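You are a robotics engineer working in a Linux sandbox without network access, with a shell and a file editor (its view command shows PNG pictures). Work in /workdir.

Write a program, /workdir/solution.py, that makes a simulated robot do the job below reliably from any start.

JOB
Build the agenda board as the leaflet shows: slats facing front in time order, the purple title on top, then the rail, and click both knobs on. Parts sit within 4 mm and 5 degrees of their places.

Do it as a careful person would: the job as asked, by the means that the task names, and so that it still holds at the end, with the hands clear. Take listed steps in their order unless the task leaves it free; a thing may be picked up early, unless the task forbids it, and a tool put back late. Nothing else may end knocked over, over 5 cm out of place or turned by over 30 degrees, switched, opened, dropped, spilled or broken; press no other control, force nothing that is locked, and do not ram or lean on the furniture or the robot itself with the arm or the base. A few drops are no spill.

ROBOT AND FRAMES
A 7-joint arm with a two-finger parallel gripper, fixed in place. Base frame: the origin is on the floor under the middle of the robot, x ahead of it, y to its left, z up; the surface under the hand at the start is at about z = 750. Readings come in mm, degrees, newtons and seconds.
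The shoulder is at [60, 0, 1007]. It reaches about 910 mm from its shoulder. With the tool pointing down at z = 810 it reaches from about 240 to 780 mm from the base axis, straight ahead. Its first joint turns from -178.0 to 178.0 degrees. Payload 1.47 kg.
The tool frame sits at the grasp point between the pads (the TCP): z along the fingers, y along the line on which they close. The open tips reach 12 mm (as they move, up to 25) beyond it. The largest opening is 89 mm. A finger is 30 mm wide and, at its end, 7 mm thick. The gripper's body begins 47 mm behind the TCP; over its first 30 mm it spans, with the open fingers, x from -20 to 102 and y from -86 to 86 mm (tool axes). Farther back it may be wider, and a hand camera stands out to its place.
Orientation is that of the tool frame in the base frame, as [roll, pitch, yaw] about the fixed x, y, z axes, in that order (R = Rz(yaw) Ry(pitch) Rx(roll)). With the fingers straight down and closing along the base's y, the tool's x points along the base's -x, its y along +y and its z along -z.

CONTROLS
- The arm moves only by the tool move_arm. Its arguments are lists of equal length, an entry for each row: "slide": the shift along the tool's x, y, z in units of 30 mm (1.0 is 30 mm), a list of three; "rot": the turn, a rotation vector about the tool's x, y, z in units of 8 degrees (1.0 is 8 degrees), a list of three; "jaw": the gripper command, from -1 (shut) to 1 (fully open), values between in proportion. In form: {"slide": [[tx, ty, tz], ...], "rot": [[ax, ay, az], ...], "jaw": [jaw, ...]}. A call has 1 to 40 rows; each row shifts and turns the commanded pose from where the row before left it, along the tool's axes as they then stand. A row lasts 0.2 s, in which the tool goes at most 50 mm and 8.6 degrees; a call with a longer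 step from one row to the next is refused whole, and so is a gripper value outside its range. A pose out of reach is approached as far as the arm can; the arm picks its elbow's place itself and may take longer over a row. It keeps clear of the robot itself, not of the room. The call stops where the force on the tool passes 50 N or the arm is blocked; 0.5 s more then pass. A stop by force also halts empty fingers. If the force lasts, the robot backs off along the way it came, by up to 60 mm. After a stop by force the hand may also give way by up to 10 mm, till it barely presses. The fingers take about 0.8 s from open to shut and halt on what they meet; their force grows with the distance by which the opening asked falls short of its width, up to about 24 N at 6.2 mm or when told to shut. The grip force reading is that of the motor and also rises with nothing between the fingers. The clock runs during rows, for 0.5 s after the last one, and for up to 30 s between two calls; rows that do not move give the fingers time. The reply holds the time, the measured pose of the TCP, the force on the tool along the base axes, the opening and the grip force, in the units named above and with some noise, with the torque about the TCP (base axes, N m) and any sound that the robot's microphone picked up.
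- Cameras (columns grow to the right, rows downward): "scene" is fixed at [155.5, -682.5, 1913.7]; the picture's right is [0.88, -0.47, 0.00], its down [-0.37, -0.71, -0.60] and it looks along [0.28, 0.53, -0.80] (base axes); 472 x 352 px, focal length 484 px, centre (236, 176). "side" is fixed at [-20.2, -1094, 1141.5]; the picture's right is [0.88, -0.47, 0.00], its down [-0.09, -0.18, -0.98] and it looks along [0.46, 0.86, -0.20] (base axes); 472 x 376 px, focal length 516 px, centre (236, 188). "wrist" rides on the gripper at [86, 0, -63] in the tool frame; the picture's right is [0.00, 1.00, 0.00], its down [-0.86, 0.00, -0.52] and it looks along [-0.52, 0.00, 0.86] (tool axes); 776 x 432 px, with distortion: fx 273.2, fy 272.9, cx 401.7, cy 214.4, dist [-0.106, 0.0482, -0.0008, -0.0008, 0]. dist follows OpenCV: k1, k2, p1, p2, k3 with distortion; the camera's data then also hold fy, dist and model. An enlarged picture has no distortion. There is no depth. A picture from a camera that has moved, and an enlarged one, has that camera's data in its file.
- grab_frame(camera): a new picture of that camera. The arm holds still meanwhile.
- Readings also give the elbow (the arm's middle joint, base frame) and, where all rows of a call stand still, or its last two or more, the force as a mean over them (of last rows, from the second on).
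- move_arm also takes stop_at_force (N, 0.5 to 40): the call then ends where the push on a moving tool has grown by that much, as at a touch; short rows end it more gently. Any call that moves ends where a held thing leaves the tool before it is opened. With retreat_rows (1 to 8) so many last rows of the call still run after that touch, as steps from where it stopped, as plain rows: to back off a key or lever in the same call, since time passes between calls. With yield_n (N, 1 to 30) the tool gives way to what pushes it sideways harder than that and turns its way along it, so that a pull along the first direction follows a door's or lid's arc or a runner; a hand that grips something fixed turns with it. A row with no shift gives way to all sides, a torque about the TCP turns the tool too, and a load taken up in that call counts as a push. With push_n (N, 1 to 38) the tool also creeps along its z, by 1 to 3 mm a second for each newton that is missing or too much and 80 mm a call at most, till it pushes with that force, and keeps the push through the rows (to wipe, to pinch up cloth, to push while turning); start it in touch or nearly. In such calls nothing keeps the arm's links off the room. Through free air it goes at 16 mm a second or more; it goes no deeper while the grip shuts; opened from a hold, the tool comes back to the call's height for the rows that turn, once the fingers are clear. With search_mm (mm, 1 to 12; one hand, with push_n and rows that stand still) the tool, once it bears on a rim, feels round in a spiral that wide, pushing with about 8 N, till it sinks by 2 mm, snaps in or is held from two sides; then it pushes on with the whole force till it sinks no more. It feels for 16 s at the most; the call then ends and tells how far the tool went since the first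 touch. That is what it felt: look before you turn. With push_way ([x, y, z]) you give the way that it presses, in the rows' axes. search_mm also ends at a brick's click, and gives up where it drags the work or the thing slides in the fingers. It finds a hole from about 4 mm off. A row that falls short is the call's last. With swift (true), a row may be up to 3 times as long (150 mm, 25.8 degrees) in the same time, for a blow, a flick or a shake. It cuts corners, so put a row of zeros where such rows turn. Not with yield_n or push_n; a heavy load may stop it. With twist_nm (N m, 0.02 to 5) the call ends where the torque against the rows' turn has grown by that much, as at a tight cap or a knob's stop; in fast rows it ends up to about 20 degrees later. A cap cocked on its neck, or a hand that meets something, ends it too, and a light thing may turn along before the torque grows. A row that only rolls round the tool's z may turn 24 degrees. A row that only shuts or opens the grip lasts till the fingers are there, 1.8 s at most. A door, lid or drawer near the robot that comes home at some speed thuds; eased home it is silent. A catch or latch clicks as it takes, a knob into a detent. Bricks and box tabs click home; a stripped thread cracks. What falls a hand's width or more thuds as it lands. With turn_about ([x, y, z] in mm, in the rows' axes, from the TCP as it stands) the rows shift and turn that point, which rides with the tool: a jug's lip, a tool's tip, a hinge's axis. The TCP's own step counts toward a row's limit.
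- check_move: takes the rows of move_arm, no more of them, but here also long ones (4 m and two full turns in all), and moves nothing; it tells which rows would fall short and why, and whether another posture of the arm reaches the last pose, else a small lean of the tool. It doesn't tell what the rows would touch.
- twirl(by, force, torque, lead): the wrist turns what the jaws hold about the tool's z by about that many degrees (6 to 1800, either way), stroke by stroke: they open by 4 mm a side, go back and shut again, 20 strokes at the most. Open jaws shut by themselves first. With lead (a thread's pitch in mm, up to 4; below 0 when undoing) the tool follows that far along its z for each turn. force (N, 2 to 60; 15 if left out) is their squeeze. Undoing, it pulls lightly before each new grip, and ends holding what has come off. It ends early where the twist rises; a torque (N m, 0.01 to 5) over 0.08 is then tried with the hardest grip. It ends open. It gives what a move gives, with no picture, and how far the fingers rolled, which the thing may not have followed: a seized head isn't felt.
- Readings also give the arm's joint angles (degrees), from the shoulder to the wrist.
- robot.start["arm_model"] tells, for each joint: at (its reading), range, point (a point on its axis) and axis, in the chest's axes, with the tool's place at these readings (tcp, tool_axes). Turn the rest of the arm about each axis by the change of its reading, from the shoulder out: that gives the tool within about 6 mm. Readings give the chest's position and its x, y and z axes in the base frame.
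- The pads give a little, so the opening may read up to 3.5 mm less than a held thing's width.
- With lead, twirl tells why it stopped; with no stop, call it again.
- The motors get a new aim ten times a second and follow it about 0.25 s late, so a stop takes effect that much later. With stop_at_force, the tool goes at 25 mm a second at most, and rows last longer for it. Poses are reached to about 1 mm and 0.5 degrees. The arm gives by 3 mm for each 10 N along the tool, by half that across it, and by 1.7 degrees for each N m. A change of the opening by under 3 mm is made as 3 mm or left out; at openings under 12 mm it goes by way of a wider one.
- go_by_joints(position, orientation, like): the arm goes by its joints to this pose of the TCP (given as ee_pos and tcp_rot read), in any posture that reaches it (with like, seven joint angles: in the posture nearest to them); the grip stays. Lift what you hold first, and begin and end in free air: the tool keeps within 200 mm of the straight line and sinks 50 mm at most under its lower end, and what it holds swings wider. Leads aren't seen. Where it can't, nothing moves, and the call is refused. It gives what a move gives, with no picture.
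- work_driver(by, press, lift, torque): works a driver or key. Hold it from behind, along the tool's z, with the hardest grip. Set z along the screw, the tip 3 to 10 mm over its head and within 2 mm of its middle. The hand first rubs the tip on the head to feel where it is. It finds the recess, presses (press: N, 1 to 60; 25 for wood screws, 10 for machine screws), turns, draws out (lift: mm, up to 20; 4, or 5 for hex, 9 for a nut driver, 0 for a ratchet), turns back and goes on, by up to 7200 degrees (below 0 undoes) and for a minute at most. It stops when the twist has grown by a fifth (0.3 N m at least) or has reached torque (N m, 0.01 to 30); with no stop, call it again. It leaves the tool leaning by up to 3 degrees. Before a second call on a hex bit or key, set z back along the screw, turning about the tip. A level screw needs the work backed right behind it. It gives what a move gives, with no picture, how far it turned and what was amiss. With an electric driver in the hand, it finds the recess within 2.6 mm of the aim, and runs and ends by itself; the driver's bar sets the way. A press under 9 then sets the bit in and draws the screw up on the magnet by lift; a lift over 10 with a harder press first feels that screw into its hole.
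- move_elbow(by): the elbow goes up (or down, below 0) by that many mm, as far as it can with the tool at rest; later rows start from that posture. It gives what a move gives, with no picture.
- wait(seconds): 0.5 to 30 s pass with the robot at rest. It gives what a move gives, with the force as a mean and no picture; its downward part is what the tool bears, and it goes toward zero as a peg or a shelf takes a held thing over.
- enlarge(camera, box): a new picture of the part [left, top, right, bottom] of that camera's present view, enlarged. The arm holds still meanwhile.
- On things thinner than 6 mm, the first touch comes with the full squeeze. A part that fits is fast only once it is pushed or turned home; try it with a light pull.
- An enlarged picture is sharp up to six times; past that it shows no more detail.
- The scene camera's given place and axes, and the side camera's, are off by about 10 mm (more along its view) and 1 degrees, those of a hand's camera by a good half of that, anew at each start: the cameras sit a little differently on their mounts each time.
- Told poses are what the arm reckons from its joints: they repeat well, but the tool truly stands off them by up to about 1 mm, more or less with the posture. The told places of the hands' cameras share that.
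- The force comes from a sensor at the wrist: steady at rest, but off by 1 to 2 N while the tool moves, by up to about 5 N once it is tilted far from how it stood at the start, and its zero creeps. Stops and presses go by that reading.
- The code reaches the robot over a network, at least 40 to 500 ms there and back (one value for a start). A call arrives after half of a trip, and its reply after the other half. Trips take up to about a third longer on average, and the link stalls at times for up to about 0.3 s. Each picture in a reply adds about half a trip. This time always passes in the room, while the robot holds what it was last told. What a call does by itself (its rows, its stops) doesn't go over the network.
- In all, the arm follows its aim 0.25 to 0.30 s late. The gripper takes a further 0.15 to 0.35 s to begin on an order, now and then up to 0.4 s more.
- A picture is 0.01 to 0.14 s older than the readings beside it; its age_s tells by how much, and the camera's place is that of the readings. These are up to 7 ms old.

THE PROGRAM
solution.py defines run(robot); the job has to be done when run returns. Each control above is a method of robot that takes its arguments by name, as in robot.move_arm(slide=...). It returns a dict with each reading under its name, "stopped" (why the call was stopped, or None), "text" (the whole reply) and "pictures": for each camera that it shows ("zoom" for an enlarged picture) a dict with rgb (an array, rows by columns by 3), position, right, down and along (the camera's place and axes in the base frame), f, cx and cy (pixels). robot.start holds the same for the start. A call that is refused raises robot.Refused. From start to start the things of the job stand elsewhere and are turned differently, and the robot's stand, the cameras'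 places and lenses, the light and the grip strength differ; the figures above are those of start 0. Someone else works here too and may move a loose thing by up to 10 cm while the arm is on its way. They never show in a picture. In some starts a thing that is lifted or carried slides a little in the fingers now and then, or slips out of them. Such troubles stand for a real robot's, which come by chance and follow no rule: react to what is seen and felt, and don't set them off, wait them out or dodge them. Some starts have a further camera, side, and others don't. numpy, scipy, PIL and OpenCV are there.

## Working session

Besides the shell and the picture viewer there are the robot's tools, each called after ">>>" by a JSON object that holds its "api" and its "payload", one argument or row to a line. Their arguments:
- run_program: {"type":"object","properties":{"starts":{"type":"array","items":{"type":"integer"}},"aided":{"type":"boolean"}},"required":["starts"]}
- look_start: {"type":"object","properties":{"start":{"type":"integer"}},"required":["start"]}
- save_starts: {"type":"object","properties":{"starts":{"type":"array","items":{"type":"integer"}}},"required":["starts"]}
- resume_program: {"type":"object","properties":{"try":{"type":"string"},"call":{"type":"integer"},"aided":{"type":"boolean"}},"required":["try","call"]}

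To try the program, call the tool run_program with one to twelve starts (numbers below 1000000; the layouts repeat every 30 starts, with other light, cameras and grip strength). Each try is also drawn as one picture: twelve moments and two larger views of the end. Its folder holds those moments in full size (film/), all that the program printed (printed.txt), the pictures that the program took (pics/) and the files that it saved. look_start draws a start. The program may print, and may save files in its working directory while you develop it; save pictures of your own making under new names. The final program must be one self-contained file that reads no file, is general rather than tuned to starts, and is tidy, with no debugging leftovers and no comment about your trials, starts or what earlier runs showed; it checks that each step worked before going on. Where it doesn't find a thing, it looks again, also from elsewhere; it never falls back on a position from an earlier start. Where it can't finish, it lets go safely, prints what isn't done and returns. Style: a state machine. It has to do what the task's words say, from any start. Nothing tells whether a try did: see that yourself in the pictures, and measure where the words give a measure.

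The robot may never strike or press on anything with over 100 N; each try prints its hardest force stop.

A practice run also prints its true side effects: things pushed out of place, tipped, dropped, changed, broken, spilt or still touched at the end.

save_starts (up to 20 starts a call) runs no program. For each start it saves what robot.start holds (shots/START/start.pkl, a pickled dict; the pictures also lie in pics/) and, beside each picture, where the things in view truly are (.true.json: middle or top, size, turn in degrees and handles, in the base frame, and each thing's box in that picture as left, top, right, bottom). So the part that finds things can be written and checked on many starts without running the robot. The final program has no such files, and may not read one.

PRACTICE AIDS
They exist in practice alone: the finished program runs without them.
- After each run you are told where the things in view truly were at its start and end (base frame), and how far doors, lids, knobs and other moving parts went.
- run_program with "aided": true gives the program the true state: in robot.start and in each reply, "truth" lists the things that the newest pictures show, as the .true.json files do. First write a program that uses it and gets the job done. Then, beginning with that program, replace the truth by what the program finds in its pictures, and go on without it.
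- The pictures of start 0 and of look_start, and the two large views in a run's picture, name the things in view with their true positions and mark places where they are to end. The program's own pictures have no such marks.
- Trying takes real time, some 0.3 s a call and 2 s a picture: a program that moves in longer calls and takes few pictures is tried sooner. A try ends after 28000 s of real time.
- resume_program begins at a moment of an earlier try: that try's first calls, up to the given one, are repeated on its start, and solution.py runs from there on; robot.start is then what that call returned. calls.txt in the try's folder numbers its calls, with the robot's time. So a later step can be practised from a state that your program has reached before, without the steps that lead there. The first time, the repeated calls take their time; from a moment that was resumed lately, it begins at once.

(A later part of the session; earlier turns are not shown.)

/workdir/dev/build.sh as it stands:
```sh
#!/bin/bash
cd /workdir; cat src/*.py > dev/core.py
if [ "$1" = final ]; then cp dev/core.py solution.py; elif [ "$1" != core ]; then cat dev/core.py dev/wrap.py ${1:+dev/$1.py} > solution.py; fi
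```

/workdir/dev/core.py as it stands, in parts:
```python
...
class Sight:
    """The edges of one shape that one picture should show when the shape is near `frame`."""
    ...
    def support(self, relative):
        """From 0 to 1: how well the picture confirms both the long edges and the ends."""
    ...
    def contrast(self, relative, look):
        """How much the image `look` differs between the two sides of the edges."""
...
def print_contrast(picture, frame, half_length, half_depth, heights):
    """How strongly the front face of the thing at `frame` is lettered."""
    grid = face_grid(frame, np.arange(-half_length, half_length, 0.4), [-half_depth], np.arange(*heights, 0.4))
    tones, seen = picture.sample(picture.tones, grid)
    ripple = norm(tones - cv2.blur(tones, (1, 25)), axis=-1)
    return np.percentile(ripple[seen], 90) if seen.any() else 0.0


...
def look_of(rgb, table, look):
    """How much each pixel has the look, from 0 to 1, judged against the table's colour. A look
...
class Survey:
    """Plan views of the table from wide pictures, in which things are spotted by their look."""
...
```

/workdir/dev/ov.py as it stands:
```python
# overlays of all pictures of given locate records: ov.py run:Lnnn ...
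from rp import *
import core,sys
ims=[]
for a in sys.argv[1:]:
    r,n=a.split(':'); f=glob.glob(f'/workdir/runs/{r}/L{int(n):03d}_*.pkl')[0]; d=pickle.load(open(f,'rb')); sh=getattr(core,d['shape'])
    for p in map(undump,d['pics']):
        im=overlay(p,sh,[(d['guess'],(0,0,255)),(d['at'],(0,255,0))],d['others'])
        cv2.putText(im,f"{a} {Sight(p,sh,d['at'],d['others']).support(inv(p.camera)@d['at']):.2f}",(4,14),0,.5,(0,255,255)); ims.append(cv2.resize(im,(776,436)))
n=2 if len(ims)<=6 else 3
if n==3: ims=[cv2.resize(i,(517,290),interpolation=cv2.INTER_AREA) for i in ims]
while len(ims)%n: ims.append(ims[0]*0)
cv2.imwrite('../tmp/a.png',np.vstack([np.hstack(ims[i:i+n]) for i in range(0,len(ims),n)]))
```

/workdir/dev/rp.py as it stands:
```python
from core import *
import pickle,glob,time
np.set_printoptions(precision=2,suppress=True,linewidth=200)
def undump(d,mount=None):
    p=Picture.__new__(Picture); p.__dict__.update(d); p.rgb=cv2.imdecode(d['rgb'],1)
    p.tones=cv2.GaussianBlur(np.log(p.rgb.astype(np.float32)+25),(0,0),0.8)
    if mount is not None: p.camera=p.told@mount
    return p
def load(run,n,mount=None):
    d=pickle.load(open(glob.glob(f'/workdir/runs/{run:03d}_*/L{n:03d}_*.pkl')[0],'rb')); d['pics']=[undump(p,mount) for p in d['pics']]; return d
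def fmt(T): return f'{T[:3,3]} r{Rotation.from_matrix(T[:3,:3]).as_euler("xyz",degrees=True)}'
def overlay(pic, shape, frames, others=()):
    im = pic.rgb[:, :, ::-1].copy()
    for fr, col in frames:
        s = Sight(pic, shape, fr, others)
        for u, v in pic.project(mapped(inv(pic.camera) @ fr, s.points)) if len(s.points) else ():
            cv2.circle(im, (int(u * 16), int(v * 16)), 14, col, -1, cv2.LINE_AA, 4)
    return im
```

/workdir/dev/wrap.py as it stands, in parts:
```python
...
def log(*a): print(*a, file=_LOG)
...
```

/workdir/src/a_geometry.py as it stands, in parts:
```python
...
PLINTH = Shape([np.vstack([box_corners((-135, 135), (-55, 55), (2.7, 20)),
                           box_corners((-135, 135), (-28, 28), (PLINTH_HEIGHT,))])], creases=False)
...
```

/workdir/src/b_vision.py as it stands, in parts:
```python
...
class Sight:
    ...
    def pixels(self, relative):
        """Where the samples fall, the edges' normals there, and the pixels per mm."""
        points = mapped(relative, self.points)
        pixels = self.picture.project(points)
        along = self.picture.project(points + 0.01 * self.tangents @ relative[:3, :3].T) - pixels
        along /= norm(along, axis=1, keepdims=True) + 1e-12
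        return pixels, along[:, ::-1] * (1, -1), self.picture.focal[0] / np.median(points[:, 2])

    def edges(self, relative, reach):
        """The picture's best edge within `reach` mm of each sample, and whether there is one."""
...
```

View /workdir/tmp/a.png

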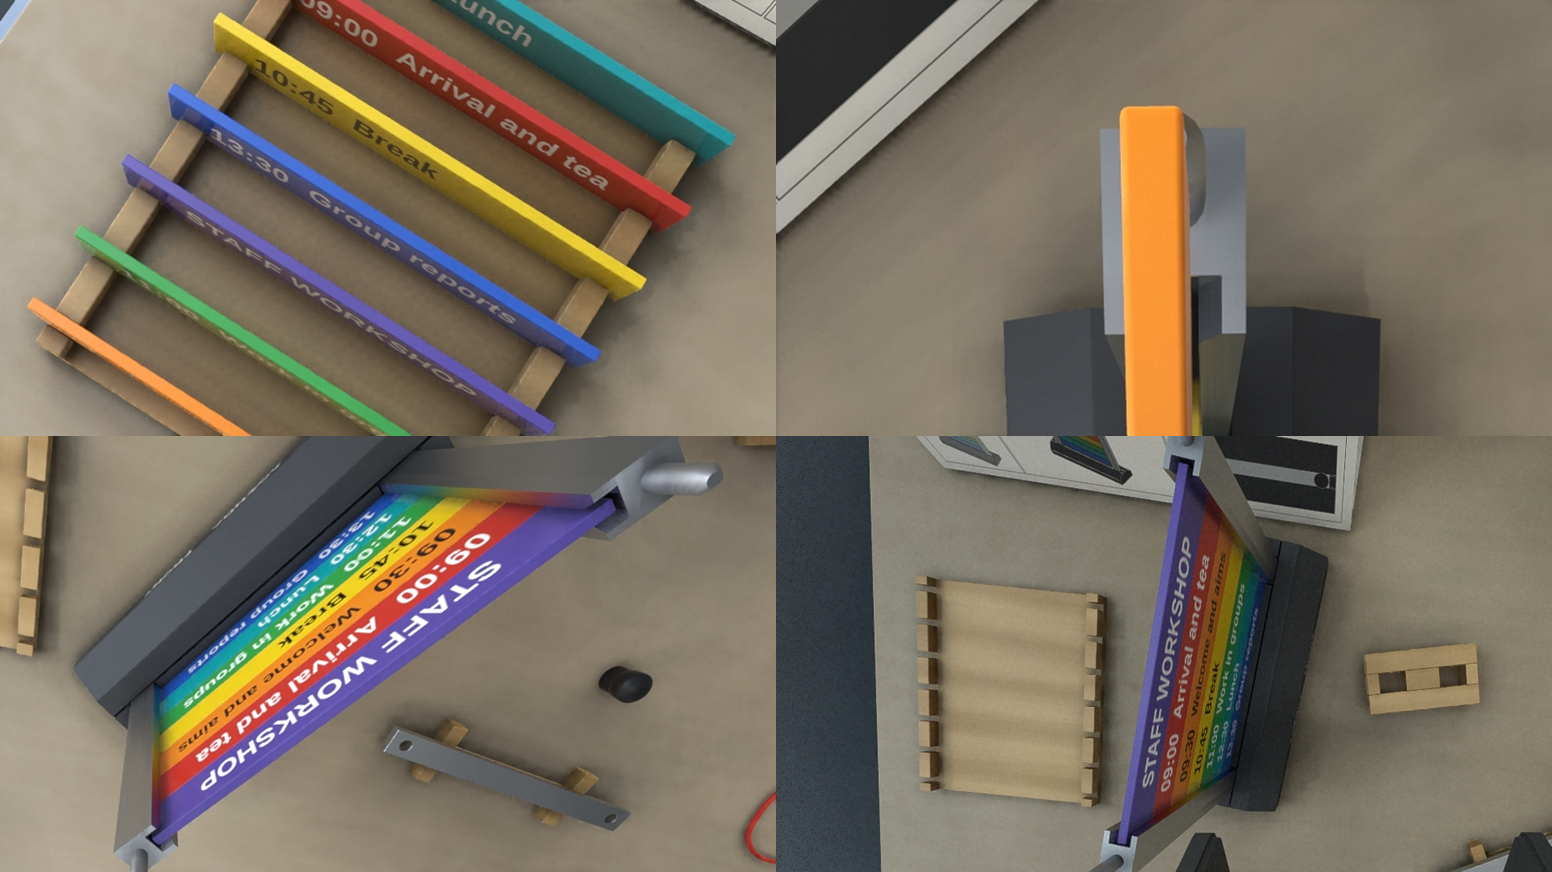

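```bash
cd /workdir/dev; ./build.sh core; cat > t8.py <<'E'
# distribution of support / contrast / print on recorded fits, by state and shape
from rp import *
import core,sys,re,collections
R=collections.defaultdict(list)
for pat in sys.argv[1:]:
  for r in sorted(glob.glob(f'../runs/{pat}')):
    st=''
    for l in open(r+'/log.txt'):
        if l.startswith('=='): st=l.split()[1]; nm=l.split()[2]
        m=re.match(r'  (L\d+_\w+) sup',l)
        if not m: continue
        d=pickle.load(open(f'{r}/{m[1]}.pkl','rb')); sh=getattr(core,d['shape']); ps=[undump(p) for p in d['pics']]
        ss=[Sight(p,sh,d['at'],d['others']) for p in ps]; ss=[s for s in ss if len(s.points)>=12]
        if not ss: continue
        key=(st,d['shape'],'held' if st=='INSERT' and len(d['others'])==0 else '')
        tag=r.split('start')[1]+':'+m[1][1:4]
        R[key+('sup',)].append((np.mean([s.support(inv(s.picture.camera)@d['at']) for s in ss]),tag))
        if d['shape'] in('SLAT','KNOB') and d['white'] is not None:
            col=Survey([undump(x) for x in pickle.load(open(r+'/survey1.pkl','rb'))]).colour if R.get(r) is None else R[r]; R[r]=col
            name=d['name'] if st!='CHECK' else None
            if d['shape']=='KNOB': name='black'
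            if name: R[key+('con',)].append((ss[0].contrast(inv(ss[0].picture.camera)@d['at'],look_of(ss[0].picture.rgb,col,name)),tag))
            if d['shape']=='SLAT' and st in('FIND','CHECK'): R[key+('print',)].append((print_contrast(ps[0],d['at'],80,2.5,(6,18)),tag))
for k in sorted(k for k in R if isinstance(k,tuple)):
    v=sorted(R[k]); print(*k,len(v),f'med {v[len(v)//2][0]:.2f} low',' '.join(f'{a:.2f}({t})' for a,t in v[:5]))
E
timeout 550 python3 t8.py '013*'
```

```text
CHECK KNOB  con 11 med 0.71 low 0.64(6:073) 0.64(13:069) 0.64(6:067) 0.66(7:069) 0.69(7:063)
CHECK KNOB  sup 11 med 0.85 low 0.79(11:072) 0.80(6:073) 0.82(13:075) 0.82(13:069) 0.83(6:067)
CHECK POST  sup 16 med 0.91 low 0.13(19:017) 0.89(12:012) 0.89(12:016) 0.90(11:017) 0.90(13:017)
CHECK RAIL  sup 6 med 0.95 low 0.82(11:059) 0.85(12:059) 0.89(3:061) 0.95(13:062) 0.97(7:058)
CHECK SLAT  print 45 med 0.56 low 0.29(3:044) 0.30(7:042) 0.34(11:043) 0.38(7:026) 0.38(7:036)
CHECK SLAT  sup 45 med 0.99 low 0.68(12:044) 0.79(6:038) 0.86(6:050) 0.92(12:033) 0.92(12:049)
FIND KNOB  con 20 med 0.85 low 0.02(3:068) 0.02(13:063) 0.15(3:069) 0.18(11:066) 0.18(3:073)
FIND KNOB  sup 20 med 0.81 low 0.24(13:063) 0.36(3:068) 0.37(11:066) 0.51(3:071) 0.51(3:070)
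FIND POST  sup 32 med 0.79 low 0.35(11:008) 0.44(12:008) 0.48(19:008) 0.51(7:006) 0.54(6:008)
FIND RAIL  sup 6 med 0.78 low 0.61(7:053) 0.72(3:056) 0.76(12:055) 0.78(13:057) 0.89(6:057)
FIND SLAT  con 48 med 0.68 low 0.19(7:037) 0.56(7:027) 0.57(3:029) 0.57(11:028) 0.59(13:046)
FIND SLAT  print 48 med 0.26 low 0.13(3:040) 0.13(13:041) 0.14(3:024) 0.16(6:039) 0.16(3:035)
FIND SLAT  sup 48 med 0.98 low 0.43(7:037) 0.71(12:023) 0.72(6:023) 0.72(6:028) 0.73(12:017)
INSERT KNOB held con 23 med 0.37 low 0.15(13:067) 0.17(13:066) 0.19(11:063) 0.19(11:062) 0.32(12:063)
INSERT KNOB held sup 23 med 0.83 low 0.56(6:064) 0.58(13:066) 0.66(12:062) 0.67(13:072) 0.67(13:073)
INSERT PLINTH  sup 16 med 1.00 low 0.00(12:011) 0.95(13:016) 0.97(11:016) 0.97(3:017) 1.00(11:011)
INSERT POST  sup 63 med 0.94 low 0.64(6:066) 0.66(7:062) 0.72(13:068) 0.79(13:061) 0.80(11:071)
INSERT POST held sup 20 med 0.91 low 0.40(19:014) 0.69(19:015) 0.78(3:012) 0.79(3:011) 0.83(11:010)
INSERT RAIL held sup 10 med 0.91 low 0.73(13:059) 0.74(13:060) 0.90(3:058) 0.90(3:059) 0.91(11:056)
INSERT SLAT held con 60 med 1.00 low 0.62(6:041) 0.63(6:019) 0.69(6:053) 0.75(3:037) 0.76(3:042)
INSERT SLAT held sup 60 med 0.93 low 0.65(3:031) 0.65(3:032) 0.65(6:047) 0.65(6:048) 0.72(12:019)
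PICK KNOB  con 12 med 0.67 low 0.46(13:071) 0.48(11:061) 0.53(11:068) 0.63(7:060) 0.63(12:061)
PICK KNOB  sup 12 med 0.87 low 0.83(6:063) 0.84(7:060) 0.85(11:068) 0.86(12:067) 0.86(13:065)
PICK POST  sup 16 med 0.92 low 0.82(3:015) 0.88(6:013) 0.88(15:009) 0.88(19:013) 0.89(19:009)
PICK RAIL  sup 6 med 0.85 low 0.57(13:058) 0.73(11:055) 0.77(7:054) 0.85(6:058) 0.92(3:057)
PICK SLAT  con 47 med 1.00 low 0.69(13:042) 0.90(6:052) 0.91(7:049) 0.92(13:052) 0.92(7:039)
PICK SLAT  sup 47 med 1.00 low 0.61(19:019) 0.83(7:028) 0.86(15:028) 0.87(7:049) 0.89(7:018)
STUDY PLINTH  sup 46 med 0.98 low 0.15(9:011) 0.20(9:009) 0.25(9:008) 0.27(9:007) 0.30(9:010)
```

```bash
cd /workdir/dev; python3 ov.py 013_start12:11 013_start7:37 013_start3:70 013_start3:71 013_start7:53 013_start13:58 013_start13:66 013_start19:14 013_start6:64; grep -h -E 'L011|L010' ../runs/013_start12/log.txt | cut -c1-150;  grep -h -E 'L03[678]' ../runs/013_start7/log.txt | cut -c1-150
```

```text
  L010_POST sup 0.94 d [-0.62  0.45  0.35] r [ 0.44  0.11 -0.09] at [649.16 -38.67 794.31] r[  0.21  -0.51 146.6 ] 1.8s
  L011_PLINTH sup 1.00 d [ 0.88 -0.01  0.  ] r [ 0.    0.   -0.06] at [584.39  53.71 749.87] r[ -0.    -0.   146.52] 0.7s
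  L036_SLAT sup 0.99 d [ 0.   -0.48 -0.05] r [-0.01  0.    0.06] at [615.4  167.8  857.88] r[-0.01  0.   -6.58] 0.1s
  L037_SLAT sup 0.32 d [14.84 14.55  0.08] r [ 0.   -0.01  1.93] at [577.34 496.55 756.08] r[ 0.   -0.01  1.93] 0.5s
  L038_SLAT sup 0.80 d [-21.29   0.96  -0.43] r [ 0.06 -0.   -1.53] at [469.09 425.19 755.57] r[  0.06  -0.   -89.86] 0.5s
```

View /workdir/tmp/a.png

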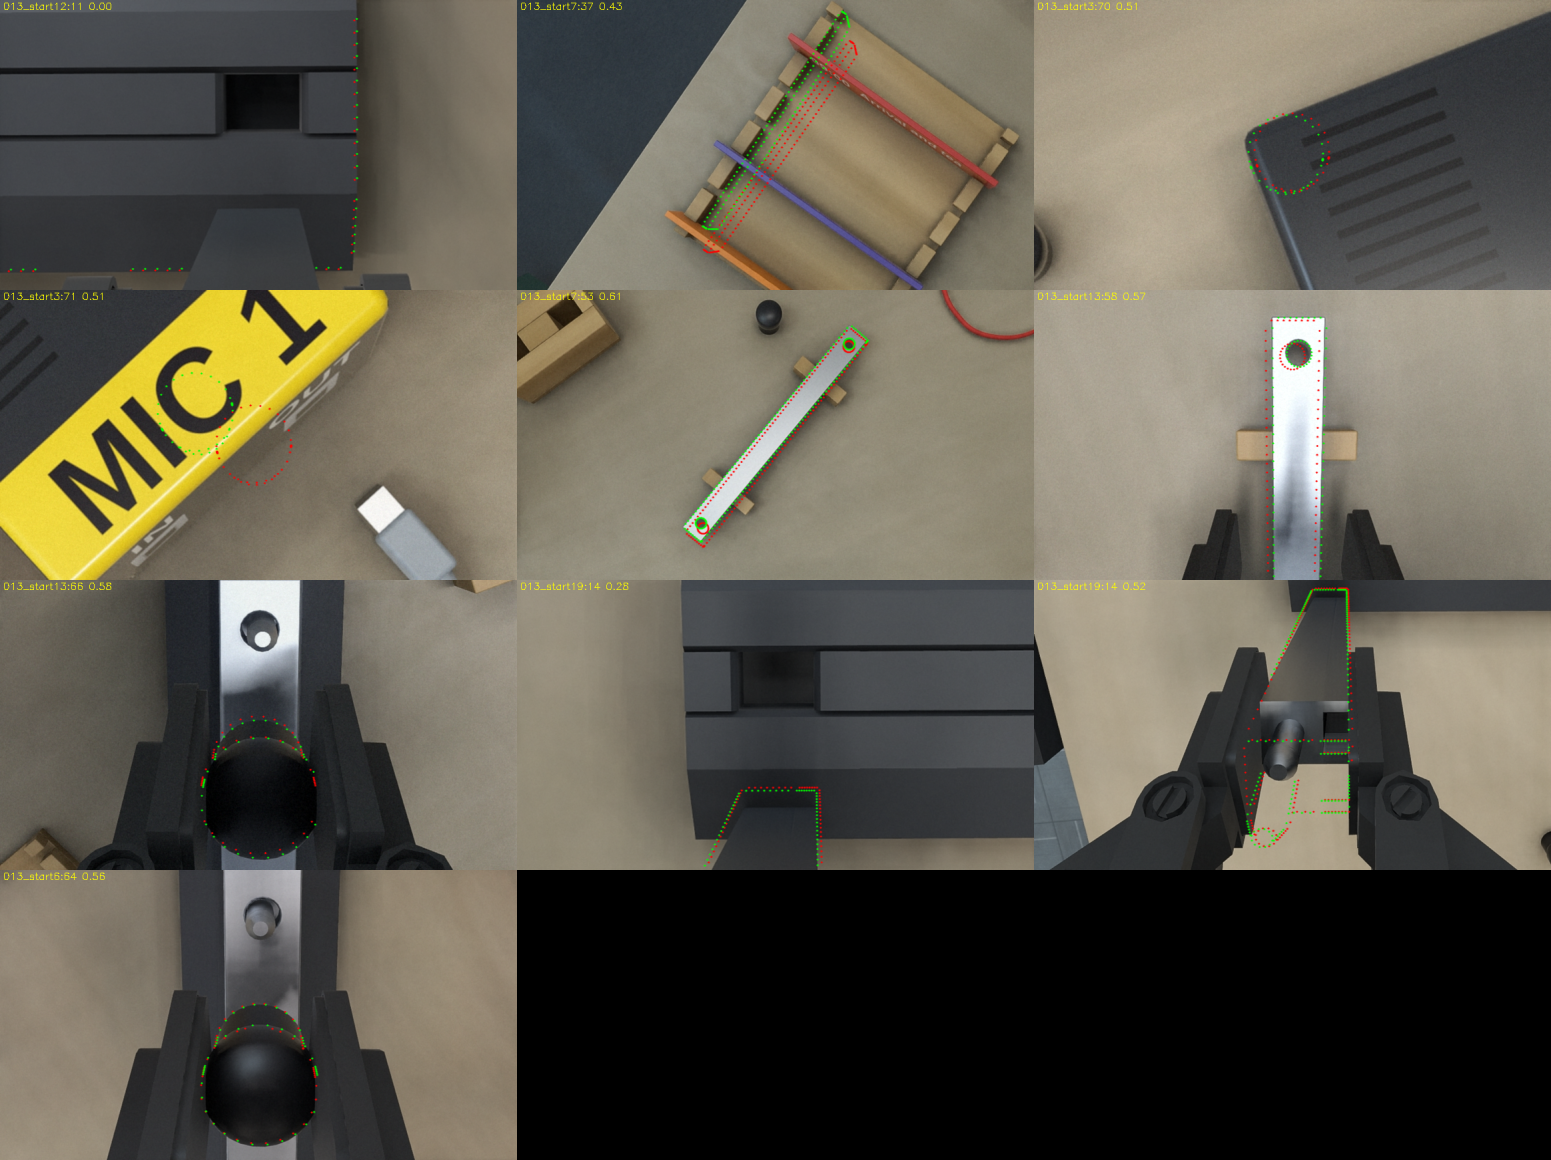

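```bash
cd /workdir/dev; python3 - <<'E'
from rp import *
d=pickle.load(open(glob.glob('../runs/013_start12/L011*.pkl')[0],'rb')); p=undump(d['pics'][0])
s=Sight(p,PLINTH,d['at'],d['others']); rel=inv(p.camera)@d['at']
f,n,c,sc=s.edges(rel,1.2); m=((s.pixels(rel)[0]-f)*n).sum(1)
print(sc,s.lengthwise.astype(int),c.astype(int),m,s.points[s.lengthwise])
E
```

```text
4.824570041787387 [0 0 0 0 0 0 0 0 0 0 0 0 0 0 0 0 0 0 0 0 0 1 1 1 1 1 1 1 1 1 1 1] [1 1 1 1 1 1 1 1 1 1 1 1 1 1 1 1 1 1 1 1 1 1 1 1 1 1 1 1 1 1 1 1] [-0.12  0.03  0.07  0.09  0.16  0.06  0.14  0.15  0.13 -0.76  0.13  0.16  0.16  0.05 -0.28  0.07  0.04 -0.15  0.16  0.06  0.61 -4.33 -4.32 -4.44 -4.37 -4.52 -4.65 -4.62 -4.59 -4.8  -4.74 -4.72] [[-131.03   55.     20.  ]
 [-127.06   55.     20.  ]
 [-123.09   55.     20.  ]
 [ -79.41   55.     20.  ]
 [ -75.44   55.     20.  ]
 [ -71.47   55.     20.  ]
 [ -67.5    55.     20.  ]
 [ -63.53   55.     20.  ]
 [ -31.76   55.     20.  ]
 [ -27.79   55.     20.  ]
 [ -23.82   55.     20.  ]]
```

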